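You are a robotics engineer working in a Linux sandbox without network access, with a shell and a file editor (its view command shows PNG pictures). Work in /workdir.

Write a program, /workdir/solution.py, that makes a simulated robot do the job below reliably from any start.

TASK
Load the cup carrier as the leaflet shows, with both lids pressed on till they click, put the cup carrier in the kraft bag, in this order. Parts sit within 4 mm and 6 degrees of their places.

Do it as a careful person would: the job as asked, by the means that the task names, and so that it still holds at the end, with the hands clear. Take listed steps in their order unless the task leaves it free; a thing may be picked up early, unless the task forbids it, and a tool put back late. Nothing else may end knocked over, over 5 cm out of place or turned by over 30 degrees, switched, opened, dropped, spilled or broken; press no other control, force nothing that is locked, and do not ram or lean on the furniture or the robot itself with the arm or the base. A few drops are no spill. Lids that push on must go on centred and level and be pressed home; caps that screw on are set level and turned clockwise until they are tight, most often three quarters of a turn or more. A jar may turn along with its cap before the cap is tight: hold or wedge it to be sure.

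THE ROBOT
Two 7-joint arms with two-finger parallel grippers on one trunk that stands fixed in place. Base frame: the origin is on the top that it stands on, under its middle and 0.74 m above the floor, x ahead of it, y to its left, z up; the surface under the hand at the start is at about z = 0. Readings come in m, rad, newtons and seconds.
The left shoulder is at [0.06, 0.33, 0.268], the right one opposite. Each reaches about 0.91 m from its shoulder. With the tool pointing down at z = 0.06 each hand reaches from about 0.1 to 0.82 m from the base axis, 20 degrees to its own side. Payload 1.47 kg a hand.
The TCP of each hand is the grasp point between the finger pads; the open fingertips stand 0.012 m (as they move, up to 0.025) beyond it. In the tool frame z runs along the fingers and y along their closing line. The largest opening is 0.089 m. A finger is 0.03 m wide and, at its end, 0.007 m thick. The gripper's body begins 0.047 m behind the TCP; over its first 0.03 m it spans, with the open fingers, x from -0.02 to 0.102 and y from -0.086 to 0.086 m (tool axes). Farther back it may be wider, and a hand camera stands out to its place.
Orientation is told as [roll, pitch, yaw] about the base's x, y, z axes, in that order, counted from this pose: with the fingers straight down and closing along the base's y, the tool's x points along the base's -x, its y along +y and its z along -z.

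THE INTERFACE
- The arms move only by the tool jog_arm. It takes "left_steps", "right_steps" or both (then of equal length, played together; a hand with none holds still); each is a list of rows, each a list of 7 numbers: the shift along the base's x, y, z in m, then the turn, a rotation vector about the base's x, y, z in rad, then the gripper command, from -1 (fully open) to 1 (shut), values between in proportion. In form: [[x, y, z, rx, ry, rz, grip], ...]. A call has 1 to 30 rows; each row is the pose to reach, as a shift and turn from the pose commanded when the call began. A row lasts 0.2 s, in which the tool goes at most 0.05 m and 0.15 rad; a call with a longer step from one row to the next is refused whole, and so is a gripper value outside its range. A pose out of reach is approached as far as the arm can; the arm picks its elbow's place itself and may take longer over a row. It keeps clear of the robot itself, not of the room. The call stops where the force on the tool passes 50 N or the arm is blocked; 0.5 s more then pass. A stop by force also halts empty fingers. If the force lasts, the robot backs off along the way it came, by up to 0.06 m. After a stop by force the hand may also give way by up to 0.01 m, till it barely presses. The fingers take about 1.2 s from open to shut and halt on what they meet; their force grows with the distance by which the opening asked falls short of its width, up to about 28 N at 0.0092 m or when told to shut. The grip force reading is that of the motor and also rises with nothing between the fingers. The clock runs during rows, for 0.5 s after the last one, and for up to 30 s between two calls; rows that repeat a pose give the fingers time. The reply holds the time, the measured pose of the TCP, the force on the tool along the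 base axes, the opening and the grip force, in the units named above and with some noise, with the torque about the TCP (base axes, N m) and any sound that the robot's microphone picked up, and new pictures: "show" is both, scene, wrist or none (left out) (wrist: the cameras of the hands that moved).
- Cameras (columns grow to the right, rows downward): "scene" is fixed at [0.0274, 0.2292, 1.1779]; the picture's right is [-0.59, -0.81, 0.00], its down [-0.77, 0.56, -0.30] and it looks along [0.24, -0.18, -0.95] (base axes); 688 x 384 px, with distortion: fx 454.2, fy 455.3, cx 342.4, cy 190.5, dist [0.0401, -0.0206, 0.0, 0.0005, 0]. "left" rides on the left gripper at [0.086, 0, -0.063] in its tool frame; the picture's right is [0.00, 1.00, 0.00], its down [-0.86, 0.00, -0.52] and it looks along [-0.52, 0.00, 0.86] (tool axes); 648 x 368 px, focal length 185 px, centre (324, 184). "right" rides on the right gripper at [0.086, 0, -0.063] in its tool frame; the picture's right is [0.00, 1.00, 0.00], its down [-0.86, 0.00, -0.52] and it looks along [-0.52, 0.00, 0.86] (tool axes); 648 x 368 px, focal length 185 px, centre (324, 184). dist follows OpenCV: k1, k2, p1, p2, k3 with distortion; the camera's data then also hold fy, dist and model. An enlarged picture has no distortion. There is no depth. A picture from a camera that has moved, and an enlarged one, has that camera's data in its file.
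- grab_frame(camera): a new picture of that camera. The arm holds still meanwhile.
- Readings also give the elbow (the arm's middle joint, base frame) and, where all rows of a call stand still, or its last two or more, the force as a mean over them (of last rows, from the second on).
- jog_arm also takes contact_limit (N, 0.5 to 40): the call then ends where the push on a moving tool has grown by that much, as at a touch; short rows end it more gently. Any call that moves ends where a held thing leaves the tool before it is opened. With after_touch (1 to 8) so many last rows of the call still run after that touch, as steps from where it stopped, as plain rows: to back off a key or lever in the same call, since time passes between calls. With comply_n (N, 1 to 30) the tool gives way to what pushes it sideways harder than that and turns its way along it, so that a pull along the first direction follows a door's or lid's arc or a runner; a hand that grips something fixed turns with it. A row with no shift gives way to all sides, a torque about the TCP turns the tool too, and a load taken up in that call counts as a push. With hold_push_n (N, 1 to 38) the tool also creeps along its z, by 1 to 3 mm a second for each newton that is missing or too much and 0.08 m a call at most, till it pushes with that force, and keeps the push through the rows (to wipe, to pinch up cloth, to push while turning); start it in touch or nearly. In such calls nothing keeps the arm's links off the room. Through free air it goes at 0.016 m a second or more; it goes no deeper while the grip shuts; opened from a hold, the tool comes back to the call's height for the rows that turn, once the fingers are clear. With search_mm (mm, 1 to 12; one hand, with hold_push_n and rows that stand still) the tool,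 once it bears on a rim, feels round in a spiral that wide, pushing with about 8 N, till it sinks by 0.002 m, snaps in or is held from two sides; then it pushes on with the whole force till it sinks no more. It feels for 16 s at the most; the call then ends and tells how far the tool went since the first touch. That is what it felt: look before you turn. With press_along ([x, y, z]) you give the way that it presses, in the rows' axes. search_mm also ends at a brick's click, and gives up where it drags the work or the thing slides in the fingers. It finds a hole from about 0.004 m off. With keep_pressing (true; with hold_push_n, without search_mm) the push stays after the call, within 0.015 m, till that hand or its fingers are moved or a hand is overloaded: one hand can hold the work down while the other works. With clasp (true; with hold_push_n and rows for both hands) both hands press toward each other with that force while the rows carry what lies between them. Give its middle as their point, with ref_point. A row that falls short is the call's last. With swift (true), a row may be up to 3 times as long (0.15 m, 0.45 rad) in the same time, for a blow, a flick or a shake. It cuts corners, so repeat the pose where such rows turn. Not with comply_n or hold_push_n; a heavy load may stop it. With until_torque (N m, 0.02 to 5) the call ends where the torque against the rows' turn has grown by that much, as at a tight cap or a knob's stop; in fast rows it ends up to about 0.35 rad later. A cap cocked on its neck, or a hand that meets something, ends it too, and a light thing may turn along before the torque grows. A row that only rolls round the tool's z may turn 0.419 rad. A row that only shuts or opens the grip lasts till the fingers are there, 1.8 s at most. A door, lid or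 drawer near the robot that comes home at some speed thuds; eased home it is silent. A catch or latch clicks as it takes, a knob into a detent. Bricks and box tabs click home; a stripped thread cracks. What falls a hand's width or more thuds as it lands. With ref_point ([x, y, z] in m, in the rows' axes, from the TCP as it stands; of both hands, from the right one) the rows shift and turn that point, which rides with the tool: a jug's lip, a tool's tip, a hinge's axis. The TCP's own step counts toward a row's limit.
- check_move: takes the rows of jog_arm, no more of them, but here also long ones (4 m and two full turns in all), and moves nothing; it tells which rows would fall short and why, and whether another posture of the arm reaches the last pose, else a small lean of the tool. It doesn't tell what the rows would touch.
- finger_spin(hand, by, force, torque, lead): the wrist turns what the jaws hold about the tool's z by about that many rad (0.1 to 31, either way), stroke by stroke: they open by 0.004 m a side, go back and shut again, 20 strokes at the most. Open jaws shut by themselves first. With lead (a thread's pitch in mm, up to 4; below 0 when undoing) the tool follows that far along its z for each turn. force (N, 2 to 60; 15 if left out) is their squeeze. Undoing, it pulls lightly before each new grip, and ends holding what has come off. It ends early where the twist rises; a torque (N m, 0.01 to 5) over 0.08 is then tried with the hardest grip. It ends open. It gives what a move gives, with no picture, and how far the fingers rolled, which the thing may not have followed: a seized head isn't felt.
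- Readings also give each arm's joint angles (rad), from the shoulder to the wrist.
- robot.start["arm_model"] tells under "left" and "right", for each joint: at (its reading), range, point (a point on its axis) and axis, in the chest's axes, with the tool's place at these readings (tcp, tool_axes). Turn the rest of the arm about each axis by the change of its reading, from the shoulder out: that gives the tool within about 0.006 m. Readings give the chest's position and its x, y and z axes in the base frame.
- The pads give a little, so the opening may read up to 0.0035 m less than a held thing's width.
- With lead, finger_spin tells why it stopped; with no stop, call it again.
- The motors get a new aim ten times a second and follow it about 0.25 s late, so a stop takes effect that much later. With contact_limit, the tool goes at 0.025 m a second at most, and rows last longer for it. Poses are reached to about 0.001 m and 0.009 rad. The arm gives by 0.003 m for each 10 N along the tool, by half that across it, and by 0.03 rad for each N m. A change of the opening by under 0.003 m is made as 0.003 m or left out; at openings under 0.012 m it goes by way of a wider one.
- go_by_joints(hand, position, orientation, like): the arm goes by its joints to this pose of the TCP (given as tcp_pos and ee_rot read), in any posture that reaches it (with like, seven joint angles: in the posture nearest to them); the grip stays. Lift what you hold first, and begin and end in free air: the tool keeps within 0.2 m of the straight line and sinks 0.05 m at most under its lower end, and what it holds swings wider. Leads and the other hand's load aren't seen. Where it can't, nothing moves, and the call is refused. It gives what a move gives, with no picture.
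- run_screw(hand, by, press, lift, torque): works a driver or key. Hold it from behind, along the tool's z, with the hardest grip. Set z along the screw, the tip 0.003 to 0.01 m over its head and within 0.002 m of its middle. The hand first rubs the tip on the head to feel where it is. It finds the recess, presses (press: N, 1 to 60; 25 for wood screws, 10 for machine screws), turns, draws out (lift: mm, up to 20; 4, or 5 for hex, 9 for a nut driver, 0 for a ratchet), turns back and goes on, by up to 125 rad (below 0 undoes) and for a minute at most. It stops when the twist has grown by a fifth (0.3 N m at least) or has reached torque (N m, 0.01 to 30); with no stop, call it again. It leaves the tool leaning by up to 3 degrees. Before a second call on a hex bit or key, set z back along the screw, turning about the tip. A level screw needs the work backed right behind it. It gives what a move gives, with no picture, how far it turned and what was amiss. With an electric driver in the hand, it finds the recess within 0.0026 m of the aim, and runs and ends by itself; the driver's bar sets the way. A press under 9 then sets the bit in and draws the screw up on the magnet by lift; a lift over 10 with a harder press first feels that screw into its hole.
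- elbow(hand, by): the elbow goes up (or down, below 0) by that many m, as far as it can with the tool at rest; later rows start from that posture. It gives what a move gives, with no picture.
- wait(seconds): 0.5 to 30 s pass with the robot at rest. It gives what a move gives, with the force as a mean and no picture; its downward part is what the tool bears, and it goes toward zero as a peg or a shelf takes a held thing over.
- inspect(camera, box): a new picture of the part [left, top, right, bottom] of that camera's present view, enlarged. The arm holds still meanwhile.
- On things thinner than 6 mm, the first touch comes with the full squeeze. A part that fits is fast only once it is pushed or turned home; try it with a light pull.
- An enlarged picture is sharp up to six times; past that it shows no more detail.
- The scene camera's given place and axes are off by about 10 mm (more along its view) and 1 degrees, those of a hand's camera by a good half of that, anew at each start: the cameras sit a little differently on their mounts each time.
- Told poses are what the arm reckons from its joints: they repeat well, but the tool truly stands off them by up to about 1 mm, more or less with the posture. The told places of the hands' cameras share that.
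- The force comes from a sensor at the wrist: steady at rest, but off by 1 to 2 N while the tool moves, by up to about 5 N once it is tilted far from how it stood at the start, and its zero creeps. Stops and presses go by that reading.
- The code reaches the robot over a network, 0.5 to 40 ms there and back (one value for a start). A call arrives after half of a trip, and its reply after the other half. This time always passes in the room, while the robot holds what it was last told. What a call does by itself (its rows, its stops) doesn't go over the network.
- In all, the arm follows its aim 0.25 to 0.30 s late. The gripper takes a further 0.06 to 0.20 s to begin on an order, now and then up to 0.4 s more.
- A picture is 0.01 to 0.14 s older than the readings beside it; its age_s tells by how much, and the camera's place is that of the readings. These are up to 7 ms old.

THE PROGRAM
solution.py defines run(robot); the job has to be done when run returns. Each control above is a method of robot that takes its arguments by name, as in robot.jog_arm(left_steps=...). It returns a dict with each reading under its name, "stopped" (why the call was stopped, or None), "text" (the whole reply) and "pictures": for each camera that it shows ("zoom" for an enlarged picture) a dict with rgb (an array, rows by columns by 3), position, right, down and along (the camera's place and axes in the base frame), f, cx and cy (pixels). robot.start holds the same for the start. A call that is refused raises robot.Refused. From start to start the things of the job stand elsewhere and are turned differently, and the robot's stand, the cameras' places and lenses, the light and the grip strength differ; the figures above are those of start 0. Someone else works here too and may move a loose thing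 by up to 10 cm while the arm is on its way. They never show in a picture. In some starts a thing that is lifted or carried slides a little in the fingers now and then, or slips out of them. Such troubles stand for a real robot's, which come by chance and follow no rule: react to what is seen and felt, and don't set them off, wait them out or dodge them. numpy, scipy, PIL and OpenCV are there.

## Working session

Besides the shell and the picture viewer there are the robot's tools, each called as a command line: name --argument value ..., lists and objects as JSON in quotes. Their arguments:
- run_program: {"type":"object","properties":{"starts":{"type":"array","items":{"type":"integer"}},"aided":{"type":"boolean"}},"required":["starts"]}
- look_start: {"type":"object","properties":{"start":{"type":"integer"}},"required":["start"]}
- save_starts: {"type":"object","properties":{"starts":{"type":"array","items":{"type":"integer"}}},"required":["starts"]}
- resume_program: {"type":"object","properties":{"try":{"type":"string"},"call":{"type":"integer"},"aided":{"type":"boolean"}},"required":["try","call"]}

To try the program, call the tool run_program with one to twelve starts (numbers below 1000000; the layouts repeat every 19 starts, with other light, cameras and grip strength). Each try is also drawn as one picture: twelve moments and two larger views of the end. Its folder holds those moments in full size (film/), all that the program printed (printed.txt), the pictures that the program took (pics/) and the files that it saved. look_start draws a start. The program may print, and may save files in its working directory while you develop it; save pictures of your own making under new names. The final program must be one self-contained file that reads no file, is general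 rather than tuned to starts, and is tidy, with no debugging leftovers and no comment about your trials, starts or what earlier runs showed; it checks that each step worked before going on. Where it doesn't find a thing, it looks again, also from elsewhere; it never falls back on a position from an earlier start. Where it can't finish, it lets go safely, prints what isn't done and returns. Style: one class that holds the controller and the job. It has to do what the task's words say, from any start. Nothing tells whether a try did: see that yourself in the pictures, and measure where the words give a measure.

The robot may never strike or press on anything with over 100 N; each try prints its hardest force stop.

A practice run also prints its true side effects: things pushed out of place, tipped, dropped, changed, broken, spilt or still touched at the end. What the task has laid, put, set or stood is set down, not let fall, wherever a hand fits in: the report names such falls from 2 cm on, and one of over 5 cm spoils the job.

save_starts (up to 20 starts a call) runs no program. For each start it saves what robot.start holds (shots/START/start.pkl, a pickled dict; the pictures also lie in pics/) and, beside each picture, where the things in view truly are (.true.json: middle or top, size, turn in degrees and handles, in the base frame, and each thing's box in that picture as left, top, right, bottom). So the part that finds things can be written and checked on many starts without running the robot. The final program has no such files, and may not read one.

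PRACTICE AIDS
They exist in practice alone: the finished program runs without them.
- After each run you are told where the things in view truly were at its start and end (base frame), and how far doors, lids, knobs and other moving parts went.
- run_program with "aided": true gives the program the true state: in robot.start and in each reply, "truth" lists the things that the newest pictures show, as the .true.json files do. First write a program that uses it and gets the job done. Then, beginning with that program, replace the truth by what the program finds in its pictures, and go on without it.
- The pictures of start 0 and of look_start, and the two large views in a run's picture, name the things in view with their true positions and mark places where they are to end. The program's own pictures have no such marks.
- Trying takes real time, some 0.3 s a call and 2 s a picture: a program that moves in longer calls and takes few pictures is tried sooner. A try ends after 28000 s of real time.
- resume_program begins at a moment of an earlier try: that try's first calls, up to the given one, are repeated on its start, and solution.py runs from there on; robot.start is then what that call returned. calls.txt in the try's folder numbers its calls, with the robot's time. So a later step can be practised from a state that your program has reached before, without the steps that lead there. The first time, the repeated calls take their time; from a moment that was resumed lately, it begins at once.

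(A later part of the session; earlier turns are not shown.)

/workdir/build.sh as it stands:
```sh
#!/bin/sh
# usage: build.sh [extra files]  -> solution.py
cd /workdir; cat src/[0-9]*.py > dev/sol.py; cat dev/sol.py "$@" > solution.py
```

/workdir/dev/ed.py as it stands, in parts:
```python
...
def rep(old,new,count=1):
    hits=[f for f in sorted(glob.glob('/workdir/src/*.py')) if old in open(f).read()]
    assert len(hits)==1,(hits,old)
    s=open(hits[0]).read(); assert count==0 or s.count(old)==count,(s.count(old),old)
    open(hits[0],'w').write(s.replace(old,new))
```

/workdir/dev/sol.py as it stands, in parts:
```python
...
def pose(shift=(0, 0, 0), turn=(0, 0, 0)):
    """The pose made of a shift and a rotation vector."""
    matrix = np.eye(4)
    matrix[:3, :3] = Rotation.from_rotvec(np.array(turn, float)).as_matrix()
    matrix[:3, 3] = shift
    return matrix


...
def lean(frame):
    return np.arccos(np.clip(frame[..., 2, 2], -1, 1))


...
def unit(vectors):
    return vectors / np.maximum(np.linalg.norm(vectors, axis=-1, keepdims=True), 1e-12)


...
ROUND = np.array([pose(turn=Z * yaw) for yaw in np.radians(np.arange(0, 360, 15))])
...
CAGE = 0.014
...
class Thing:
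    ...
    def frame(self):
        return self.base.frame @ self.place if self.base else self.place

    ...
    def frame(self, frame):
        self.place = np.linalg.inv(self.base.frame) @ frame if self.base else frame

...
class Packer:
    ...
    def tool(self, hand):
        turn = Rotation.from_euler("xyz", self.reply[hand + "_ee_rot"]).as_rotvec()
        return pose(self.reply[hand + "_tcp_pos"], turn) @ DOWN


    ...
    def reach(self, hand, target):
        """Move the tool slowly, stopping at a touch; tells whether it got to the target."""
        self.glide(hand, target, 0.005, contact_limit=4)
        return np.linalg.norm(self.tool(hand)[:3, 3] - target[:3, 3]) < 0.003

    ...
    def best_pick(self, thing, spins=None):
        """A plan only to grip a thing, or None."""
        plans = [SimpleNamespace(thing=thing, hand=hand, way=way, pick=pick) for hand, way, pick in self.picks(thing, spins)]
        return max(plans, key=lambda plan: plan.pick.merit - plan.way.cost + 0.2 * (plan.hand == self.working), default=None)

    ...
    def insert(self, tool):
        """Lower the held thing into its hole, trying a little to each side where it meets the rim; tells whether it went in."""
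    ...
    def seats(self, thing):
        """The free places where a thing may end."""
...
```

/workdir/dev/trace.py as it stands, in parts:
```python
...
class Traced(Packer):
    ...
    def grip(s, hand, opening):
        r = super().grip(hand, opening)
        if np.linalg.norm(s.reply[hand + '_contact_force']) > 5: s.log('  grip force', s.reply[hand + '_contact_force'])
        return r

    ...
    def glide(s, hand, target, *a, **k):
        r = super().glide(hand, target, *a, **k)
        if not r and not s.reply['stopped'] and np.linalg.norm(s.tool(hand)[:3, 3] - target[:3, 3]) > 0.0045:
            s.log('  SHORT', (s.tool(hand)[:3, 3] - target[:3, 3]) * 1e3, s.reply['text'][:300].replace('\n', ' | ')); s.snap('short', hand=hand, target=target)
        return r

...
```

```bash
cd /workdir && cat src/60_find.py; cat /tmp/x9.py; cat dev/trace.py dev/resume.py
```

```text
    def find(self, kind, views, low, high, rests=ROUND[:1], leeway=STANDING):
        """What the views show of a kind between two corners, clear of the known things: (score, frame), the surest first."""
        solids, found = [solid for other in self.things for solid in placed(other.frame, SOLIDS[other.kind])] + self.feet(), []
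        cores = np.array([at[:3, 3] for at, _, _ in SOLIDS[kind]])
        for likeness, frame in sorted(self.candidates(kind, views, low, high, rests), key=lambda entry: -entry[0])[:40]:
            thing = Thing(kind, frame)
            if self.fit(thing, views, 0.02 if kind in ("leaflet", "bag") else 0.006, leeway) < SURE:
                continue
            score = self.fit(thing, views, 0.004, leeway)
            if kind == "bag" and thing.frame[0, 0] < 0:
                thing.frame = thing.frame @ ROUND[12]
            # A thing that is propped up may have one end in a hole.
            sunk = np.mean(distance(moved(thing.frame, SKINS[kind]), solids) < -0.004) > 0.3 * (leeway is PROPPED)
            apart = distance(moved(thing.frame, cores), solids).min() > 0.003 and moved(thing.frame, EDGES[kind]["point"])[:, 2].min() > -0.004
            if score > SURE and apart and not sunk and self.shown(thing, views) > 0.15:
                found.append((score * likeness ** 0.5, score, thing.frame))
        return [(score, frame) for _, score, frame in sorted(found, key=lambda entry: -entry[0])]

    def redness(self, cup, views):
        """How much redder than green the dot on a cup looks."""
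        values = []
        for view in views:
            pixels, depth = self.project(view, moved(cup.frame, np.array([(0, 0, 0.115), (0.015, 0, 0.115)])))
            if depth[0] > 0.05 and (np.abs(pixels - view.size / 2) < view.size / 2 - 2).all():
                dot, white = view.rgb[tuple(np.rint(pixels).astype(int).T[::-1])] + 10.0
                values.append(RED @ (dot / white))
        return np.median(values)

    # ------------------------------------------------------------------------------ looking

    def look(self):
        hand = self.working
        self.call("wait", seconds=0.5)
        covers = [self.spheres(side, self.joints(side), OPEN) for side in SIDE]
        body = np.vstack([MAST] + [np.c_[centres[0], radii][links < 7] for centres, radii, links in covers])
        jaws = placed(self.tool(hand), fingers(self.reply[hand + "_grip_width"]))
        return View(hand, self.robot.grab_frame(camera=hand)["pictures"][hand], self.tool(hand), jaws, body)

    def close_up(self, view, points, border=10):
        """An enlarged picture of these points from where a view was just taken."""
        pixels, _ = self.project(view, points)
        low, high = np.clip([pixels.min(0) - border, pixels.max(0) + border], 0, view.size)
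        half = np.maximum((high - low) / 2, view.size / 10)
        middle = np.clip((low + high) / 2, half, view.size - half)
        box = np.r_[middle - half, middle + half].astype(int).tolist()
        return View(view.hand, self.robot.inspect(camera=view.hand, box=box)["pictures"]["zoom"], view.tool, view.jaws, view.body)

    def sweep(self, hand, spot, detail=None):
        """Views from all round a spot on the table, and if some points are given close-ups of them too."""
        self.use(hand)
        postures, views = [], []
        for k in range(5):
            stance = pose(Z * 0.34, Y * 0.25 * (k % 3 - 1)) @ DOWN
            if self.held:
                stance = pose((0, 0.2 if self.held.kind == "carrier" else 0.05, headroom(self.held.kind, np.eye(4)))) @ self.way.tool
            posture = self.plain_posture(hand, pose((*spot, 0), Z * (0.4 * np.pi * k + 3 * spot[1])) @ stance)
            if posture is not None and self.transit_gap(hand, posture[None])[0] > 0:
                postures.append(posture)
        for posture in sorted(postures, key=lambda posture: posture[6], reverse=bool(self.joints(hand)[6] > 0)):
            if self.travel(hand, posture):
                views.append(self.look())
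                if detail is not None:
                    views.append(self.close_up(views[-1], detail))
        return views

    def survey(self):
        """Calibrate both cameras and find all things, looking from more spots until none is missing or in doubt."""
        views, near = [], np.array([-0.15, -0.75])
        for hand, spots in SPOTS.items():
            own = self.sweep(hand, spots[0]) + self.sweep(hand, spots[1])
            if self.calibrate(hand, own) < 40:
                raise Unfinished(f"the {hand} camera shows too little to be calibrated")
            views += own
        self.things = [Thing("leaflet", frame) for _, frame in self.find("leaflet", views, near, (0.8, 0.9))[:1]]
        for more, sure in (([("left", 2), ("left", 3)], 0.42), ([("left", 4), ("right", 3), ("right", 2), ("right", 4)], SURE)):
            views += [view for hand, number in more for view in self.sweep(hand, SPOTS[hand][number])]
            self.things = []
            for kind, count in COUNTS.items():
                found = self.find(kind, views, near, (0.8 if kind == "leaflet" else 0.62, 0.85))
                for score, frame in found:
                    apart = all(np.linalg.norm(frame[:2, 3] - other.frame[:2, 3]) > 0.02 for other in self.all(kind))
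                    if apart and len(self.all(kind)) < count and score > sure:
                        self.things.append(Thing(kind, frame))
            missing = [kind for kind, count in COUNTS.items() if len(self.all(kind)) < count]
            if not missing:
                break
        else:
            raise Unfinished("these are not to be seen: " + ", ".join(missing))
        stand = self.all("stand")[0]
        stocks = [[Thing(kind, turn @ pose(place), stand) for kind, place in STOCK] for turn in ROUND[::12]]
        self.things += max(stocks, key=lambda stock: sum(self.fit(thing, views, 0.004, SEATED) for thing in stock))
        for _ in range(2):
            for hand in SIDE:
                self.refine_mount(hand, views)
            for thing in self.things:
                self.locate(thing, views, 0.004)
        for cup, colour in zip(sorted(self.all("cup"), key=lambda cup: self.redness(cup, views)), ("green", "red")):
            cup.colour = colour
        self.ground = Delaunay(np.vstack([moved(thing.frame, SKINS[thing.kind])[:, :2] for thing in self.things if thing.kind != "leaflet"]))

    def confirm(self, thing, views, reach, leeway=STANDING):
        """Fit a thing to views if they agree with it; tells False where they should show it and do not."""
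        before, shown = thing.place, self.shown(thing, views)
        if self.locate(thing, views, reach, leeway) > SURE - 0.08 * (thing.kind == "bag"):
            return True
        thing.place = before
        return shown < 0.25 or thing in self.vouched

    def watch(self, thing):
        """Measure a thing from where the hand stands, and see that those around it are still in place."""
        view, missing, places = self.look(), [], {other: other.place for other in self.things}
        for other in self.things:
            if not (other.base or other.kind == "leaflet" or other is self.held or np.linalg.norm(other.frame[:2, 3] - thing.frame[:2, 3]) > 0.3):
                if not self.confirm(other, [view], 0.006):
                    missing.append(other)
                if not thing.rests_on(other) or other.kind == "bag" and other is not thing:
                    other.place = places[other]
        if missing:
            raise Missing(*missing)
        if thing.kind == "bag":
            return view
        before, points = thing.frame, moved(thing.frame, SKINS[thing.kind])
        close = self.close_up(view, points[points[:, 2] < 0.06] if thing.kind == "carrier" else points)
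        if not self.confirm(thing, [close], 0.004, NEARBY):
            raise Missing(thing)
        if np.array_equal(thing.frame, before):
            # The close-up shows too little of it, and earlier ones were finer than the whole view.
            for other, place in places.items():
                other.place = place
        elif not thing.socketed:
            # Its height is known, so a seeming change of height is the camera's error along the line of sight.
            camera = self.camera(view)
            sight = points.mean(0) - camera[:3, 3]
            error = sight * (thing.frame[2, 3] - before[2, 3]) / min(sight[2], -0.03)
            thing.frame = pose(-error) @ thing.frame
            if abs(before[2, 3]) < 0.001:
                self.mounts[view.hand][:3] -= 0.4 * np.clip(error @ camera[:3, :3], -0.002, 0.002)
        return view

    def check_load(self, thing, views):
        """See that the parts that go along with a thing are still in their places."""
        missing = [part for part in self.things if part.base is thing and not self.confirm(part, views, 0.004)]
        if missing:
            raise Missing(*missing)

    def search(self, thing, views, spot, radius):
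        """The ways in which a thing seems to rest near a spot: (score, frame)."""
        everything, self.things = self.things, [other for other in self.things if not other.rests_on(thing)]
        flat, propped = FALLEN.get(thing.kind, ([], []))
        found = self.find(thing.kind, views, spot - radius, spot + radius, [np.eye(4)] + flat)
        if propped and radius < 0.2:
            found += [(score - 0.05, frame) for score, frame in self.find(thing.kind, views, spot - radius, spot + radius, propped, PROPPED)]
        self.things = everything
        return found

    def find_again(self, thing):
        """Look for a thing from all round its last place, and from farther spots if need be; tells whether it is seen."""
        last, spot, views, found = thing.frame, moved(thing.frame, SKINS[thing.kind]).mean(0)[:2], [], [(0, None)]
        hands = [self.working] if self.held else sorted(SIDE, key=lambda side: np.linalg.norm(spot - self.arms[side].shoulder[:2]))
        home = self.arms[hands[0]].shoulder[:2] + (0.25, 0)
        lookouts = [(hands[0], spot + share * (home - spot), spot, radius) for share, radius in ((0, 0.15), (0.5, 0.19))]
        lookouts += sorted(((hand, np.array(far), np.array(far), 0.25) for hand in hands for far in SPOTS[hand]),
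                           key=lambda lookout: np.linalg.norm(lookout[1] - spot))[:0 if thing.base and thing.base.kind != "stand" else None]
        for number, (hand, stance, middle, radius) in enumerate(lookouts):
            views = views[-6:] + self.sweep(hand, stance, moved(pose((*middle, 0)), 0.8 * radius * ROUND[:, :3, 0]))
            if len(views) < 6:
                continue
            for _ in range(3):
                self.refine_mount(hand, views)
            stays = self.locate(thing, views, 0.006)
            found += self.search(thing, views, middle, radius) if stays < 0.55 else []
            score, frame = max(found, key=lambda entry: entry[0])
            if score > max(stays + 0.08, 0.57 - 0.015 * number if thing.kind in FALLEN else SURE + 0.1):
                backward = thing.kind == "stand" and frame[:3, 0] @ last[:3, 0] < 0
                thing.base, thing.place = None, frame @ ROUND[12 * backward]
            elif stays < SURE + 0.07:
                thing.frame = last
                continue
            self.check_load(thing, views)
            return True
        return False


class Watch(Traced):
    def show(s, tag):
        T = s.robot.grab_frame(camera=s.working)['truth']
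        print(tag, [((np.array(t['centre'][:2]) * 1e3).round().astype(int).tolist(), t.get('yaw')) for t in T if t['name'] in ('cup carrier',)], [t['tilt'] for t in T if 'paper' in t['name']], end=' | ')
    def straighten(s, straw):
        n = s.robot.n; r = super().straighten(straw); s.n += 'T' if r else 'p' if s.robot.n - n > 7 else 'l' if s.robot.n - n > 2 else 'x'; return r
    def straighten_straws(s):
        rng = np.random.default_rng(1)
        for k in range(10):
            s.n = ''
            ok = super().straighten_straws(); s.show((ok, s.n)); print()
            car = s.all('carrier')[0]; s.failures = []
            way = HOLDS['carrier'][0]; pick = s.plan(car, s.seats(car), [('right', w, SimpleNamespace(merit=1, margin=1)) for w in HOLDS['carrier']])
            way, hand = pick.way, 'right'; tool = car.frame @ way.tool
            a = rng.uniform(0, 2 * np.pi); v = np.array([np.cos(a), np.sin(a), 0, 0, 0, 0]); up = np.r_[0, 0, 0.003, 0, 0, 0]
            s.grip(hand, way.spread); s.glide(hand, pose(Z * 0.18) @ tool, 0.02); s.glide(hand, tool, 0.02); s.grip(hand, 0)
            s.jog(hand, [np.r_[0, 0, 0.012 * min(abs(q) * 3, 1), 0.1 * q * v[:3]] for q in (0.2, 0.4, 0.7, 1, 1, 1, 1, 0.8, 0.6, 0.4, 0.3, 0.2, 0.1, 0.05, 0)], ref_point=[0.015, 0, -0.17]); s.grip(hand, way.spread); s.rise()
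            s.watch(car); s.show('tipped')
        return True
    def park(s, hand): return True


def run(robot):
    run_, start, i = map(int, open('/tmp/which').read().split())
    c = resumed(robot, run_, start, i, Watch); finish(c, c.work)


# ---- development trace
import pickle, time, traceback, sys
np.set_printoptions(precision=1, suppress=True, linewidth=200)
NAMES = {'cup carrier': 'carrier', 'black tea cup': 'cup', 'green tea cup': 'cup', 'syrup vial': 'vial', 'paper-wrapped straw': 'straw',
         'napkin bundle': 'napkin', 'sip lid': 'lid', 'kraft bag': 'bag', 'leaflet': 'leaflet', 'straw stand': 'stand'}
MID = dict(carrier=0.0885, cup=0.0575, vial=0.035, straw=0.075, napkin=0.045, lid=0.01, bag=0.075, leaflet=0.133, stand=0.02)


class Spy:
    def __init__(s, robot, log):
        s.r, s.log, s.truth, s.start, s.Refused, s.n, s.time = robot, log, [], robot.start, robot.Refused, 0, 0

    def __getattr__(s, name):
        def f(**kw):
            s.n += 1
            try: r = getattr(s.r, name)(**kw)
            except s.Refused as e:
                s.log('  REFUSED', name, str(e)[:200]); raise
            s.time = r.get('time', s.time)
            if r.get('truth') is not None and r.get('pictures'): s.truth = r['truth']
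            heard = [l for l in r['text'].split('\n') if l.startswith('heard')]
            if r['stopped'] or heard or 'hold_push_n' in kw:
                h = 'left' if 'left_steps' in kw or kw.get('hand') == 'left' else 'right'
                s.log('  ', name, str(r['stopped'])[:110], heard, np.array(r.get(h + '_tcp_pos', 0)) * 1e3, r.get(h + '_contact_force'), r.get(h + '_grip_width'))
            return r
        return f


class Traced(Packer):
    def __init__(s, robot):
        s.file = open('trace.txt', 'w'); s.fits = []; s.snaps = []; s.depth = 0; s.quiet = False
        super().__init__(Spy(robot, s.log))

    def log(s, *a):
        print('%4d %5.0f' % (s.robot.n, s.robot.time), *a, file=s.file, flush=True)

    def err(s, thing):
        c = moved(thing.frame, Z * MID[thing.kind])
        T = [t for t in s.robot.truth if NAMES.get(t['name']) == thing.kind]
        if not T: return ''
        t = min(T, key=lambda t: np.linalg.norm(c - t['centre']))
        return 'err %s tilt %.1f/%s' % ((c - t['centre']) * 1e3, np.degrees(np.arccos(min(thing.frame[2, 2], 1))), t.get('tilt'))

    def fit(s, thing, views, reach, leeway=STANDING, axes=np.eye(3)):
        before = thing.frame
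        state = [(t.kind, t.frame, t is thing) for t in s.things]
        q = super().fit(thing, views, reach, leeway, axes)
        if len(views) == 1 and not s.quiet:
            zoom = views[0].focal > 190
            n = sum(len(e) for _, e in s.sightings(thing, views))
            if zoom or n > 0.3 * len(EDGES[thing.kind]):
                d = (moved(thing.frame, Z * MID[thing.kind]) - moved(before, Z * MID[thing.kind])) @ axes * 1e3
                if zoom or q < 0.36:
                    s.log('   fit#%d' % len(s.fits), 'HELD' if leeway is GRIPPED else 'zoom' if zoom else 'wide', thing.kind, 'q %.2f n %d' % (q, n), 'd', d, np.degrees(turn_between(before, thing.frame) @ axes), s.err(thing))
                s.fits.append(dict(kind=thing.kind, before=before, after=thing.frame, view=views[0], reach=reach, leeway=leeway, axes=axes, q=q, state=state,
                                   mounts={h: m.copy() for h, m in s.mounts.items()}, truth=s.robot.truth, call=s.robot.n))
        return q

    def survey(s):
        super().survey()
        s.log('survey', [(t.kind, t.colour, (t.frame[:3, 3] * 1e3).round().tolist()) for t in s.things])

    def take(s, plan):
        thing = plan.thing
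        s.log('TAKE', thing.kind, plan.hand, 'lean %.0f' % np.degrees(lean(plan.pick.tool @ DOWN)), 'margins %.2f %.2f' % (plan.pick.margin, getattr(plan, 'place', plan.pick).margin), thing.frame[:3, 3] * 1e3, '->', hasattr(plan, 'seat') and plan.seat.base and plan.seat.base.kind)
        r = super().take(plan)
        if not r: s.log('  NOT TAKEN', s.reply[plan.hand + '_grip_width']); print('not taken', thing.kind, s.robot.n)
        return r

    def put(s, plan):
        thing = plan.thing
        s.log('PUT', thing.kind, plan.seat.base and plan.seat.base.kind, 'width %.4f' % s.way.gripped)
        r = super().put(plan)
        s.log('  done' if r else '  NOT IN', thing.place[:3, 3] * 1e3, 'lean %.1f' % np.degrees(lean(thing.place)))
        if not r: print('not in', thing.kind, s.robot.n)
        elif not s.seated(thing): print('shifted' if not plan.seat.base else 'NOT SEATED', thing.kind, s.robot.n)
        return r

    def measure_grasp(s, view):
        s.check_grip()
        thing = s.held; before = thing.frame; s.quiet = True; n = len(s.fits)
        state = [(t.kind, t.frame, t is thing) for t in s.things]
        super().measure_grasp(view)
        s.quiet = False
        axes = view.tool[:3, :3]; after = thing.frame
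        q = Packer.fit(s, thing, [s.zoomed], 0.002, GRIPPED, axes); thing.frame = after
        d = (moved(after, s.way.point) - moved(before, s.way.point)) @ axes * 1e3
        s.log('   fit#%d' % n, 'HELD', thing.kind, 'q %.2f' % q, 'd', d, np.degrees(turn_between(before, after) @ axes), s.err(thing))
        s.fits.append(dict(kind=thing.kind, before=before, after=after, view=s.zoomed, reach=0.003, leeway=GRIPPED, axes=axes, q=q, state=state, gripped=s.way.gripped,
                           mounts={h: m.copy() for h, m in s.mounts.items()}, truth=s.robot.truth, call=s.robot.n))

    def fit_from(s, thing, starts, views, *a):
        if len(starts) < 2 or s.quiet: return super().fit_from(thing, starts, views, *a)
        before = thing.frame; s.quiet = True; q = super().fit_from(thing, starts, views, *a); s.quiet = False
        if len(views) == 1:
            s.log('   fit#%d' % len(s.fits), 'multi', thing.kind, 'q %.2f' % q, s.err(thing))
            s.fits.append(dict(kind=thing.kind, before=before, after=thing.frame, view=views[0], reach=a[0], leeway=a[1], axes=np.eye(3), q=q, state=[(t.kind, t.frame, t is thing) for t in s.things],
                               mounts={h: m.copy() for h, m in s.mounts.items()}, truth=s.robot.truth, call=s.robot.n))
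        return q

    def straighten(s, straw):
        s.snap('straighten'); n = s.robot.n; r = super().straighten(straw); s.log('STRAIGHTEN', r, s.robot.n - n, 'calls'); return r

    def grip(s, hand, opening):
        r = super().grip(hand, opening)
        if np.linalg.norm(s.reply[hand + '_contact_force']) > 5: s.log('  grip force', s.reply[hand + '_contact_force'])
        return r

    def close_up(s, *a, **k):
        s.zoomed = super().close_up(*a, **k); return s.zoomed

    def snap(s, tag, **extra):
        index = {id(t): i for i, t in enumerate(s.things)}
        way = s.held and {k: v for k, v in vars(s.way).items() if k != 'origin'}
        s.snaps.append(dict(tag=tag, call=s.robot.n, things=[(t.kind, t.place, index.get(id(t.base)), t.colour) for t in s.things], held=index.get(id(s.held)), way=way,
                            reply={k: v for k, v in s.reply.items() if k != 'pictures'}, mounts={h: m.copy() for h, m in s.mounts.items()},
                            opening=dict(s.opening), working=s.working, truth=s.robot.truth, start={k: v for k, v in s.robot.start.items() if k != 'pictures'},
                            ground=s.ground and s.ground.points, failures=list(s.failures), hover=s.hover, **extra))
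        s.log('  snap#%d' % (len(s.snaps) - 1), tag)

    def travel(s, hand, goal):
        r = super().travel(hand, goal)
        if not r: s.snap('travel failed', hand=hand, goal=goal)
        return r

    def advance(s, part):
        s.snap('advance ' + part.kind, part=s.things.index(part))
        try: super().advance(part)
        except Missing as m:
            s.log('  MISSING', [t.kind for t in m.args]); raise

    def glide(s, hand, target, *a, **k):
        r = super().glide(hand, target, *a, **k)
        if not r and not s.reply['stopped'] and np.linalg.norm(s.tool(hand)[:3, 3] - target[:3, 3]) > 0.0045:
            s.log('  SHORT', (s.tool(hand)[:3, 3] - target[:3, 3]) * 1e3, s.reply['text'][:300].replace('\n', ' | ')); s.snap('short', hand=hand, target=target)
        return r

    def search(s, thing, views, spot, radius):
        s.snap('search ' + thing.kind, thing=s.things.index(thing), views=[{k: v for k, v in vars(v).items() if k != 'features'} for v in views], spot=spot, radius=radius)
        t = time.process_time(); R = super().search(thing, views, spot, radius); r = max(R, key=lambda e: e[0], default=(0, None))
        s.log('  search %.2f' % r[0], r[1] is not None and (r[1][:3, 3] * 1e3, '%.0f' % np.degrees(lean(r[1]))), '%.0fs' % (time.process_time() - t)); return R

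    def hand_over(s):
        h = s.working; s.log('HAND OVER'); super().hand_over(); s.log('  passed', h != s.working, s.way.gripped); print('hand over', h != s.working, s.robot.n)

    def push(s, thing):
        s.log("PUSH", thing.kind); print("push", thing.kind, s.robot.n); super().push(thing)

    def find_again(s, thing):
        before = thing.frame
        s.log('FIND AGAIN', thing.kind); print('find again', thing.kind, s.robot.n)
        r = super().find_again(thing)
        s.log('  found', r, (thing.frame[:3, 3] - before[:3, 3]) * 1e3, s.err(thing), [(t['centre'], t.get('tilt')) for t in s.robot.truth if NAMES.get(t['name']) == thing.kind]); return r


def finish(c, job):
    try: job()
    except Exception:
        traceback.print_exc(file=c.file); traceback.print_exc(limit=-2, file=sys.stdout)
    finally:
        for f in c.fits:
            if not isinstance(f['view'], dict): f['view'] = vars(f['view'])
        pickle.dump(c.fits, open('fits.pkl', 'wb')); pickle.dump(c.snaps, open('snaps.pkl', 'wb')); c.file.close()


def run(robot):
    c = Traced(robot); finish(c, c.work)


def resumed(robot, run, start, i, cls=None):
    S = pickle.load(open(f'/workdir/runs/{run:03d}_start{start}/snaps.pkl', 'rb'))[i]
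    class R:
        start, Refused = S['start'], robot.Refused
        def __getattr__(s, n): return getattr(robot, n)
    c = (cls or Traced)(R())
    c.things = [Thing(k, p, None, col) for k, p, b, col in S['things']]
    for t, (k, p, b, col) in zip(c.things, S['things']): t.base = None if b is None else c.things[b]
    c.reply, c.mounts, c.opening, c.working, c.hover = S['reply'], S['mounts'], S['opening'], S['working'], S['hover']
    c.ground = Delaunay(S['ground']); c.robot.n = S['call']; c.survey = lambda: None
    return c
```

```bash
cd /workdir && cat src/40_plan.py src/30_motion.py
```

```text
    # ------------------------------------------------------------------------------ planning

    @staticmethod
    def hand_room(tools, opening, rise, solids):
        """For each tool pose, the least gap between the hand and the solids on its way straight up."""
        cloud = np.vstack([HAND_SKIN, skin(fingers(opening), 0.012)])
        near = [solid for solid in solids if distance(tools[0, :3, 3] + np.outer((0, 0.1, 0.2), Z), [solid]).min() < 0.3]
        points = cloud @ np.swapaxes(tools[:, :3, :3], 1, 2) + tools[:, None, :3, 3]
        gaps = [distance(points + Z * up, near).min(1) for up in np.linspace(0, rise, 4) ** 2 / rise]
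        # A thin thing could pass between the points of the hand, so its own points are tried as well.
        for solid in near:
            if solid[1].min() < 0.008:
                spikes = (skin([solid], 0.02) - tools[:, None, :3, 3]) @ tools[:, :3, :3]
                gaps.append(distance(spikes, HAND_BODY + HAND_CAMERA + fingers(opening)).min(1))
        return np.min(gaps + [points[:, :len(HAND_SKIN), 2].min(1)], 0)

    def station(self, hand, thing, frames, way, opening, solids, path=None):
        """The best tool pose for holding a thing in one of these frames and the posture above it, or None.

        The tool comes straight down, unless a path of shifts from that pose is given. The margin runs
        from 0, where something may be grazed, by TIGHT, where it only just clears, to 1 for ample room.
        """
        arm, tools, rise = self.arms[hand], frames @ way.tool, max(headroom(thing.kind, frames[0]), 0.05)
        tips = tools[:, 2, 3] + (tools[:, 2, :3] @ skin(fingers(opening), 0.1).T).min(1)
        tools = tools[(np.abs(tools[:, 2, 1]) < 0.3) & (tools[:, 2, 2] < 0.05) & (tips > -0.0005)]
        offset = frames[0, :3, 3] - arm.shoulder
        if not len(tools) or np.hypot(*offset[:2]) > 0.72 + 0.25 * np.hypot(*tools[0, :2, 2]):
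            return None
        # The fingers come as close to what a lying thing rests on as the thing's own underside.
        room = self.hand_room(pose(Z * 0.004 * (lean(frames[0]) > 1)) @ tools, opening, rise, solids)
        margin = np.interp(room, (-0.002, 0.003, 0.015), (0, TIGHT, 1))
        for side, tool in self.failures:
            alike = (np.linalg.norm(tools[:, :3, 3] - tool[:3, 3], axis=1) < 0.03) & (np.linalg.norm(turn_between(tool, tools), axis=1) < 0.5)
            margin = np.where(alike & (side == hand), margin / 3 - 0.05, margin)
        seeds = [[-SIDE[hand] * np.arctan2(offset[1], offset[0]) - swivel, -0.3, swivel, 1.9, 0, 1.5, roll]
                 for swivel, roll in ((0, -1.6), (0, 1.6), (0.6, -1.5), (-0.6, -1.5), (0.6, 1.5), (-0.6, 1.5))]
        tools, margin = np.repeat(tools, len(seeds), 0), np.repeat(margin, len(seeds))
        postures = above = np.resize(seeds, (len(tools), 7))
        load = self.load_beads(thing, way) - [0, 0, 0, 0.025]
        for step, shift in enumerate(np.linspace(Z * rise, 0, 5) if path is None else path):
            keep = margin > 0
            if not keep.any():
                return None
            tools, margin, above = tools[keep], margin[keep], above[keep]
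            postures, good = self.solve(hand, pose(shift) @ tools, postures[keep], 6 if step else 25)
            if not step:
                above = postures
            slack = np.minimum(np.minimum(postures - arm.low, arm.high - postures).min(1), postures[:, 3] - 0.5)
            gaps = np.minimum(self.robot_gap(hand, postures, opening, load, arm.other),
                              self.room_gap(hand, postures, opening, solids + [TABLE], last_link=6))
            margin = np.min([margin, good * np.interp(slack, (0.05, 0.2), (0, 1)), np.interp(gaps, (0.01, 0.017, 0.042), (0, TIGHT, 1))], 0)
        merit = np.sqrt(margin) - 0.8 * (margin < TIGHT) - 0.1 * np.abs(above[:, [2, 4]]).sum(1) - 0.01 * np.abs(above[:, 6])
        best = np.argmax(merit - (margin <= 0))
        return SimpleNamespace(margin=margin[best], merit=merit[best], tool=tools[best], above=above[best]) if margin[best] > 0 else None

    def picks(self, thing, spins=None):
        """The hands, holds and stations that can take a thing up, plainest holds first."""
        solids = self.obstacles(thing)
        spins = SPINS.get(thing.kind, ROUND) if spins is None else spins
        if thing.kind in REVERSIBLE and lean(thing.frame) > 1.3:
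            spins = np.concatenate([spins, spins @ about(Z * REVERSIBLE[thing.kind] / 2, X * np.pi)])
        frames = steadied(thing.frame, HOLDS[thing.kind][0].point) @ spins
        for way in HOLDS[thing.kind] if lean(thing.frame) < 0.85 else SIDE_HOLDS.get(thing.kind, []):
            for hand in (self.working, OTHER[self.working]):
                pick = self.station(hand, thing, frames, way, way.spread, solids)
                if pick:
                    yield hand, way, pick

    def grips(self, thing):
        """The hand and hold that have a thing now, or else its picks."""
        return [(self.working, self.way, SimpleNamespace(merit=1, margin=1))] if thing is self.held else self.picks(thing)

    def best_pick(self, thing, spins=None):
        """A plan only to grip a thing, or None."""
        plans = [SimpleNamespace(thing=thing, hand=hand, way=way, pick=pick) for hand, way, pick in self.picks(thing, spins)]
        return max(plans, key=lambda plan: plan.pick.merit - plan.way.cost + 0.2 * (plan.hand == self.working), default=None)

    def plan(self, thing, seats, picks, spins=None):
        """The best of these picks that also brings the thing to one of the seats, or None."""
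        solids, best = self.obstacles(thing, any(seat.entry is not None for seat in seats)), None
        spins = SPINS.get(thing.kind, ROUND) if spins is None else spins
        for hand, way, pick in picks:
            handicap = way.cost + 0.1 * (hand != self.working)
            if best and best.merit > 0.95 - way.cost:
                break
            for seat in seats:
                if not best or pick.merit - handicap > best.merit:
                    place = self.station(hand, thing, seat.frame @ spins, way, way.width + RELEASE, solids, seat.entry)
                    merit = place and 0.75 * min(pick.merit, place.merit) + 0.25 * max(pick.merit, place.merit) - handicap
                    if place and (not best or merit > best.merit):
                        best = SimpleNamespace(merit=merit, margin=min(pick.margin, place.margin), thing=thing, hand=hand,
                                               way=way, pick=pick, place=place, seat=seat)
        return best

    def feet(self):
        """The solids on which the arms and the mast stand."""
        spots = [(arm.shoulder * [1, 1, 0], 0.065) for arm in self.arms.values()] + [(-0.01 * X, 0.04)]
        return [solid for spot, radius in spots for solid in placed(pose(spot), [post(radius, -0.1, 0.4)])]

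    def clutter(self, thing):
        """All that takes up room on the table but this thing, the robot included."""
        bag = placed(self.all("bag")[0].frame, [block((-0.09, 0.09), (-0.13, 0.13), (0, 0.15))])
        return self.obstacles(thing) + self.feet() + bag + [block((-0.15, 0.06), (-0.05, 0.05), (0, 0.4))]

    def free_spots(self, thing, hand):
        """Frames on the table where a thing has room and this hand can work on it, the roomiest first."""
        grid = np.stack(np.meshgrid(np.arange(-0.2, 0.7, 0.02), np.arange(-0.8, 0.8, 0.02), [0]), -1).reshape(-1, 3)
        grid = grid[self.ground.find_simplex(grid[:, :2]) >= 0]
        spins, probes = ROUND[:1], np.array([(0, 0, 0.01, 0.06), (0, 0, 0.2, 0.08)])
        if thing.kind == "carrier":
            spins, probes = ROUND, np.array([(x, y, 0.01, 0.03) for x in np.linspace(-0.08, 0.08, 6) for y in (-0.04, 0, 0.04)]
                                            + [(x, y, 0.2, 0.08) for x in (-0.07, 0, 0.07) for y in (-0.02, 0.05)])
        frames = np.array([pose(point) @ spins for point in grid]).reshape(-1, 4, 4)
        points = probes[:, :3] @ np.swapaxes(frames[:, :3, :3], 1, 2) + frames[:, None, :3, 3]
        room = (distance(points, self.clutter(thing)) - probes[:, 3]).min(1)
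        reach = {side: np.linalg.norm(frames[:, :2, 3] - arm.shoulder[:2], axis=1) for side, arm in self.arms.items()}
        merit = np.minimum(room, 0.03) - 0.1 * np.abs(reach[hand] - 0.38) - 0.05 * np.maximum(reach[OTHER[hand]] - 0.55, 0)
        merit[room < 0] = -np.inf
        while np.isfinite(merit.max()):
            frame = frames[np.argmax(merit)]
            yield frame
            merit[(np.linalg.norm(frames[:, :2, 3] - frame[:2, 3], axis=1) < 0.06) & (frames[:, :3, 0] @ frame[:3, 0] > 0.8)] = -np.inf

    def margin_after(self, shift, part):
        """The margin with which a part could be loaded after a shift, or stood up if it lies."""
        with shift.thing.imagined(shift.place.tool @ np.linalg.inv(shift.way.tool)):
            stands = islice(self.free_spots(part, shift.hand), 2 * (lean(part.frame) > 0.15 and part.kind != "straw"))
            plan = self.plan(part, self.seats(part) + [Thing(part.kind, stand) for stand in stands], self.picks(part))
        return plan.margin if plan else 0

    def plan_shift(self, thing, picks, part=None, lying=False):
        """A plan that brings a thing to a free spot, or None. If a part is given, the shift has to help that part on."""
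        tight = []
        with thing.imagined(pose(-Z)):
            wanted = picks if part in (None, thing) or not picks else list(self.picks(part))
        spots = islice(self.free_spots(thing, max(wanted, key=lambda pick: pick[2].merit)[0]), 5 if lying else 14) if wanted else ()
        for spot, rest in product(spots, ROUND[self.chance.integers(4)::4] @ FALLEN[thing.kind][0][0] if lying else ROUND[:1]):
            shift = self.plan(thing, [Thing(thing.kind, spot @ rest)], picks, ROUND[:1 if thing.kind == "carrier" else None])
            ahead = shift and min(shift.place.margin, 0.85 * self.margin_after(shift, part) if part else 1)
            if ahead:
                shift.margin = min(shift.margin, ahead)
                if ahead > ROOMY:
                    return shift
                tight.append(shift)
        return max(tight, key=lambda shift: shift.margin, default=None)

    def moves(self, part):
        """Plans that seat a part, then such that shift it, the carrier or a neighbour so that it can be seated."""
        thing, carrier = self.held or part, self.all("carrier")[0]
        if thing is part:
            yield self.plan(part, self.seats(part), self.grips(part))
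        picks, fallen = list(self.grips(thing)), lean(thing.frame) > 0.15
        if picks and not (self.held or fallen or part is carrier):
            yield self.plan_shift(carrier, list(self.picks(carrier)), part)
        if thing.kind != "straw":
            yield self.plan_shift(thing, picks, part)
            anywhere = self.plan_shift(thing, picks)
            if anywhere and not (fallen or self.held):
                anywhere.margin = 0
            yield anywhere
        if fallen and thing.kind in SIDE_HOLDS:
            yield self.plan_shift(thing, picks, thing, lying=True)
        for other in [] if self.held else self.things:
            if other.kind in HOLDS and other is not part and not other.base and np.linalg.norm(other.frame[:2, 3] - part.frame[:2, 3]) < 0.25:
                yield self.plan_shift(other, list(self.picks(other)), part)

    def plan_push(self, thing):
        """The hand, its way and station, and the shift by which shut fingers can push a thing to a roomier place; or None."""
        points, clutter, solids = moved(thing.frame, SKINS[thing.kind]), self.clutter(thing), self.obstacles(thing)
        middle, centre, own = points.mean(0) * [1, 1, 0], self.ground.points.mean(0), placed(thing.frame, SOLIDS[thing.kind])

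        def merit(shift):
            reach = min(np.linalg.norm((middle + shift - arm.shoulder)[:2]) for arm in self.arms.values())
            return min(distance(middle + shift + Z * 0.02, clutter), 0.1) - 0.4 * max(abs(reach - 0.43) - 0.12, 0) - 0.05 * np.linalg.norm(shift)

        for shift in sorted(np.vstack([length * ROUND[:, :3, 0] for length in (0.05, 0.1)]), key=merit, reverse=True):
            free = distance(points + np.linspace(0, shift, 6)[:, None], clutter).min(1)
            inward = self.ground.find_simplex((middle + shift)[:2]) >= 0 or shift[:2] @ unit(centre - middle[:2]) > 0.03
            if not inward or free.min() < min(free[0], 0.004) - 0.001:
                continue
            ahead, stroke = unit(shift), shift + 0.015 * unit(shift)
            rays = middle + Z * 0.005 + np.outer((0, 0.012, -0.012, 0.022, -0.022), np.cross(Z, ahead)) - np.arange(0, 0.15, 0.003)[:, None, None] * ahead
            starts = rays[len(rays) - np.argmax(distance(rays, own)[::-1] < 0.022, 0) - 1, range(5)] * [1, 1, 0]
            frames = np.concatenate([pose(start, Z * np.arctan2(*ahead[1::-1])) @ ROUND[::2] for start in starts])
            swept = [solid for share in (0, 0.5, 1) for solid in placed(pose(-share * stroke), solids)] + own
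            for way, hand in product(PUSHES, (self.working, OTHER[self.working])):
                tips = np.array([moved(frame @ way.tool, skin(fingers(0)[::4], 0.004)) + 0.025 * ahead for frame in frames])
                meeting = distance(tips, own).min(1) < -0.003
                station = meeting.any() and self.station(hand, thing, frames[meeting], way, 0, swept, [Z * 0.27, Z * 0.14, Z * 0, stroke / 2, stroke])
                if station:
                    return SimpleNamespace(hand=hand, way=way, station=station, stroke=stroke, shift=shift)
        return None

    def next_move(self, part):
        """The first move toward seating a part that has some room to spare, else the roomiest, else None.

        The more tries the part has taken, the less room will do.
        """
        tight, enough = [], min(TIGHT if self.held else ROOMY, ROOMY - 0.02 * max(self.tries[part] - 2, 0))
        for plan in filter(None, self.moves(part)):
            if plan.margin > max(enough, 0):
                return plan
            tight.append(plan)
        return max(tight, key=lambda plan: min(plan.margin, TIGHT), default=None)

    def obstacles(self, moving=None, into_bag=False):
        """The solids of all known things but the one that moves, with the wall behind the leaflet."""
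        bagging = moving and (into_bag or any(map(moving.rests_on, self.all("bag"))))
        extra = {"leaflet": [WALL], "bag": [BAG_HANDLES if not bagging else UPRIGHT_HANDLE if into_bag else LEANING_HANDLE]}
        return [solid for thing in self.things if not thing.rests_on(moving)
                for solid in placed(thing.frame, SOLIDS[thing.kind] + extra.get(thing.kind, []))] + ([] if self.all("leaflet") else UNSEEN)

    @staticmethod
    def load_beads(thing, way):
        """Spheres, in the tool frame, round a thing that is held this way."""
        return np.c_[moved(np.linalg.inv(way.tool), BEADS[thing.kind][:, :3]), BEADS[thing.kind][:, 3]]

    def transit_gap(self, hand, postures):
        """For each posture, how much room is left beyond what a move through free air needs."""
        held, opening = self.held, self.opening[hand]
        load = self.load_beads(held, self.way) if held else None
        low = block((-2, 2), (-2, 2), (-1, 0.165 if self.all("bag") else 0.275))
        gap = np.min([self.robot_gap(hand, postures, opening, load) - 0.02,
                      self.room_gap(hand, postures, opening, self.obstacles(held) + [TABLE], load) - 0.02,
                      self.room_gap(hand, postures, opening, [low], load, first_link=7)], 0)
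        if held and held.kind in ("cup", "carrier"):
            leans = lean(self.tool_at(hand, postures) @ np.linalg.inv(self.way.tool))
            gap = np.minimum(gap, 0.1 * (0.12 + 2 * lean(self.way.tool @ DOWN) - leans))
        return gap

    # ------------------------------------------------------------------------------ motion

    def jog(self, hand, changes, **options):
        rows = [[*map(float, change), 1 - 2 * self.opening[hand] / OPEN] for change in changes]
        self.call("jog_arm", **{hand + "_steps": rows}, **options)

    def glide(self, hand, target, step, **options):
        """Move the tool along a straight line, the carrier without a jolt; tells whether it got there."""
        start = self.tool(hand)
        change = np.r_[target[:3, 3] - start[:3, 3], turn_between(start, target)]
        count = int(min(max(np.linalg.norm(change[:3]) / step, np.linalg.norm(change[3:]) / 0.05), 29)) + 1
        shares = eased(min(3 * count, 30)) if self.holds("carrier") else np.linspace(0, 1, count + 1)
        self.jog(hand, np.outer(shares[1:], change), **options)
        self.check_grip()
        return not self.reply["stopped"] and np.linalg.norm(self.tool(hand)[:3, 3] - target[:3, 3]) < 0.003

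    def reach(self, hand, target):
        """Move the tool slowly, stopping at a touch; tells whether it got to the target."""
        self.glide(hand, target, 0.005, contact_limit=4)
        return np.linalg.norm(self.tool(hand)[:3, 3] - target[:3, 3]) < 0.003

    def grip(self, hand, opening):
        """Drive the fingers to an opening; gives the opening that they reach."""
        self.opening[hand] = opening
        self.jog(hand, np.zeros((2, 6)))
        return self.reply[hand + "_grip_width"]

    def swing(self, hand, posture):
        """Turn the joints evenly toward a posture, while the tool stays near a straight line; gives the share of the way made."""
        for share in (1, 0.5, 0.3, 0.15):
            postures = self.joints(hand) + np.outer(np.linspace(0, share, 12), posture - self.joints(hand))
            tools = self.tool_at(hand, postures)
            points = tools[:, :3, 3]
            stray = cdist(points, np.linspace(points[0], points[-1], 12)).min(1).max()
            if stray < 0.15 and points[:, 2].min() > points[[0, -1], 2].min() - 0.035:
                angles = Rotation.from_matrix((tools[-1] @ DOWN)[:3, :3]).as_euler("xyz").tolist()
                with suppress(self.robot.Refused):
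                    self.call("go_by_joints", hand=hand, position=points[-1].tolist(), orientation=angles, like=postures[-1].tolist())
                    return share if not self.reply["stopped"] and np.abs(self.joints(hand) - postures[-1]).max() < 0.7 else 0
        return self.carry(hand, posture) if np.abs(posture - self.joints(hand)).max() < 1 else 0

    def carry(self, hand, posture):
        """Lead the tool gently along the way toward a posture; the carrier is kept level, so that nothing in it tips."""
        def level(tool):
            return steadied(tool @ np.linalg.inv(self.way.tool), self.way.point, np.pi) @ self.way.tool if self.holds("carrier") else tool

        if self.holds("carrier") and lean(self.held.frame) > 0.03:
            self.glide(hand, level(self.tool(hand)), 0.01)
        joints, start = self.joints(hand), self.tool(hand)
        for share in (1, 0.5, 0.3, 0.15):
            tools = np.array([level(tool) for tool in self.tool_at(hand, joints + np.outer(share * eased(30), posture - joints))])
            if max(np.linalg.norm(np.diff(tools[:, :3, 3], axis=0), axis=1).max() / 0.025,
                   np.linalg.norm(turn_between(tools[:-1], tools[1:]), axis=1).max() / 0.09) < 1:
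                break
        self.jog(hand, np.c_[tools[1:, :3, 3] - tools[0, :3, 3], turn_between(start, tools[1:])])
        return share if np.linalg.norm(self.tool(hand)[:3, 3] - tools[-1, :3, 3]) < 0.01 else 0

    def free_share(self, hand, start, end, least=0.0):
        """The share of the even way from one posture to another on which the transit gap stays above the least."""
        count = int(np.abs(end - start).max() / 0.1) + 1
        gaps = self.transit_gap(hand, np.linspace(start, end, count + 1)[1:])
        return np.argmax(np.r_[gaps < least, True]) / count

    def plain_stops(self, hand, ends):
        """Postures at which a way between two others may turn: above or beside them, or drawn in high."""
        shifts = [pose(Z * 0.12)] + [pose(0.14 * spin[:3, 0] + Z * 0.03) for spin in ROUND[::3]]
        beside, good = self.solve(hand, np.vstack([shift @ self.tool_at(hand, ends) for shift in shifts]), np.tile(ends, (len(shifts), 1)))
        return np.vstack([beside[good], *(self.arms[hand].stops + np.r_[np.zeros(6), roll] for roll in ends[:, 6])])

    def winding_stops(self, hand, ends, need):
        """The postures along a winding way between two others: a tree of free legs grows from each until they meet."""
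        arm, trees = self.arms[hand], [[[end]] for end in ends]

        def grow(side, aim):
            path = min(trees[side], key=lambda path: np.linalg.norm(path[-1] - aim))
            share = self.free_share(hand, path[-1], aim, need[side] * (len(path) == 1))
            tip = path[-1] + (aim - path[-1]) * (share if share == 1 else 0.7 * share)
            if share and self.transit_gap(hand, tip[None])[0] > 0.002:
                trees[side].append(path + [tip])
                return share
            return 0

        for side in (0, 1) * 600:
            aim = trees[side][self.chance.integers(len(trees[side]))][-1] + self.chance.normal(0, 0.4, 7)
            if grow(side, np.clip(aim, arm.low + 0.15, arm.high - 0.15)) and grow(1 - side, trees[side][-1][-1]) == 1:
                return np.array(trees[0][-1] + trees[1][-1])
        return ends

    def route(self, hand, ends, need, stops, barred):
        """The postures after the first on the shortest free way between two, by some of the stops; or None."""
        nodes = np.vstack([ends, stops[self.transit_gap(hand, stops) > 0]])
        queue, done = [(0.0, 0.0, [0])], set()
        while queue:
            _, length, path = heapq.heappop(queue)
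            leg = nodes[path[-2:]]
            if path[-1] in done or len(path) > 1 and (
                    any(np.abs(leg - other).max() < 0.2 for other in barred)
                    or self.free_share(hand, *leg, min(need[0] * (path[-2] == 0), need[1] * (path[-1] == 1))) < 1):
                continue
            if path[-1] == 1:
                return nodes[path[1:]]
            done.add(path[-1])
            ahead = length + 0.4 + np.linalg.norm(nodes - nodes[path[-1]], axis=1)
            for node in set(range(len(nodes))) - done:
                heapq.heappush(queue, (ahead[node] + np.linalg.norm(nodes[node] - ends[1]), ahead[node], path + [node]))
        return None

    def travel(self, hand, goal):
        """Take an arm through free air to a posture; tells whether it got there."""
        barred, way = [], goal[None]
        for _ in range(24):
            ends = np.array([self.joints(hand), goal])
            need = np.minimum(self.transit_gap(hand, ends) - 0.003, 0)
            way = self.route(hand, ends, need, np.vstack([way[:-1], self.plain_stops(hand, ends)]), barred)
            if way is None:
                way = self.route(hand, ends, need, self.winding_stops(hand, ends, need), barred)
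            if way is None:
                break
            share = (self.carry if self.holds("carrier") else self.swing)(hand, way[0])
            self.check_grip()
            if share == 1 and len(way) == 1:
                return True
            if share == 0:
                barred.append([ends[0], way[0]])
            way = way[int(share == 1):]
        return False

    def park(self, hand):
        """Swing an arm behind the table, out of the other's way; tells whether it is there."""
        posture = self.folded(hand, 2.8, 0.35, 0.5, self.joints(hand)[6])
        return np.abs(posture - self.joints(hand)).max() < 0.3 or self.travel(hand, posture)

    def use(self, hand):
        if not self.park(OTHER[hand]):
            raise Unfinished(f"the {OTHER[hand]} arm finds no way to its resting place")
        self.working = hand
```

```bash
cd /workdir && cat dev/ed.py && python - <<'E'
import sys; sys.path.insert(0,'dev')
from ed import rep
rep('''        If not, the fingers close loosely round it along its lean, so that it settles back on its foot.
        """
        seat = min(self.seats(straw), key=lambda seat: np.linalg.norm(seat.place[:3, 3] - straw.place[:3, 3]))
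        leaning, straw.place = straw.place, seat.place
        plan = self.best_pick(straw, ROUND[np.abs(ROUND[:, :2, 1] @ leaning[:2, 2]) > 0.95 * lean(leaning) - 0.002])
        straw.place, upright = leaning, False
''','''        If not, the fingers close loosely round it and ease it back on its foot. Gripped, it would drag the carrier.
        """
        seat = min(self.seats(straw), key=lambda seat: np.linalg.norm(seat.place[:3, 3] - straw.place[:3, 3]))
        leaning, straw.place, upright = straw.place, seat.place, False
        plan = self.best_pick(straw, ROUND[np.abs(ROUND[:, :2, 1] @ leaning[:2, 2]) > 0.95 * lean(leaning) - 0.002])
''')
rep('''            aligned = seen and not upright and abs(unit(straw.frame[:2, 2]) @ tool[:2, 1]) > 0.8
            if aligned and self.glide(hand, pose(Z * 0.04) @ tool, 0.02) and self.reach(hand, tool):
                self.grip(hand, CAGE)
''','''            along = unit(straw.frame[:2, 2]) @ tool[:2, 1] if seen and not upright else 0
            if abs(along) > 0.8 and self.glide(hand, pose(Z * 0.04) @ tool, 0.02) and self.reach(hand, tool):
                self.grip(hand, plan.way.width + 0.004)
                self.glide(hand, tool @ pose(-0.004 * along * Y), 0.001)
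''')
rep('''CAGE = 0.014
''','')
E
./build.sh dev/trace.py dev/resume.py /tmp/x9.py; cat /tmp/which
```

```text
import glob
def rep(old,new,count=1):
    hits=[f for f in sorted(glob.glob('/workdir/src/*.py')) if old in open(f).read()]
    assert len(hits)==1,(hits,old)
    s=open(hits[0]).read(); assert count==0 or s.count(old)==count,(s.count(old),old)
    open(hits[0],'w').write(s.replace(old,new))
61 153 12
```

resume_program --try "061_start153" --call 391 --aided true

```text
start 153: the program ran to its end; ended at 721 s after 113 calls; force stops 0; side effects: none; picture: runs/067_start153/film.png
truly, at the start (base frame, m): cup carrier middle [0.315, -0.249, 0.089], turned -103.0 degrees; black tea cup middle [0.352, -0.047, 0.058], turned 69.0 degrees; syrup vial middle [0.094, 0.166, 0.035], turned -49.0 degrees; green tea cup middle [0.244, 0.286, 0.058], turned -59.0 degrees; syrup vial middle [0.365, 0.191, 0.035], turned -105.0 degrees; paper-wrapped straw middle [0.423, 0.115, 0.08], turned -84.0 degrees; paper-wrapped straw middle [0.373, 0.109, 0.08], turned -84.0 degrees; napkin bundle middle [0.298, 0.101, 0.05], turned -174.0 degrees; sip lid middle [0.075, -0.171, 0.01], turned 110.0 degrees; sip lid middle [0.24, -0.079, 0.01], turned 123.0 degrees; kraft bag middle [0.259, -0.51, 0.075]
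truly, at the end (base frame, m): cup carrier middle [0.261, -0.515, 0.089], turned -91.0 degrees; black tea cup middle [0.245, -0.462, 0.07], turned 21.0 degrees; syrup vial middle [0.296, -0.565, 0.047], turned -32.0 degrees; green tea cup middle [0.243, -0.567, 0.07], turned 173.0 degrees; syrup vial middle [0.299, -0.467, 0.047], turned -106.0 degrees; paper-wrapped straw middle [0.297, -0.596, 0.087], turned -16.0 degrees; paper-wrapped straw middle [0.302, -0.44, 0.087], turned -109.0 degrees; napkin bundle middle [0.299, -0.516, 0.057], turned 88.0 degrees; sip lid middle [0.245, -0.462, 0.132], turned -13.0 degrees; sip lid middle [0.243, -0.567, 0.132], turned 59.0 degrees; kraft bag middle [0.284, -0.513, 0.075]
(True, 'lpTpT') [([262, -510], -91.0)] [0, 0] | 
tipped [([262, -509], -91.0)] [5, 0] | (True, 'TlplppT') [([262, -509], -91.0)] [0, 0] | 
Traceback (most recent call last):
  File "solution.py", line 1914, in straighten_straws
    s.watch(car); s.show('tipped')
    ~~~~~~~^^^^^
  File "solution.py", line 1327, in watch
    raise Missing(thing)
<run_path>.Missing: <<run_path>.Thing object at 0x7f037c262490>
```

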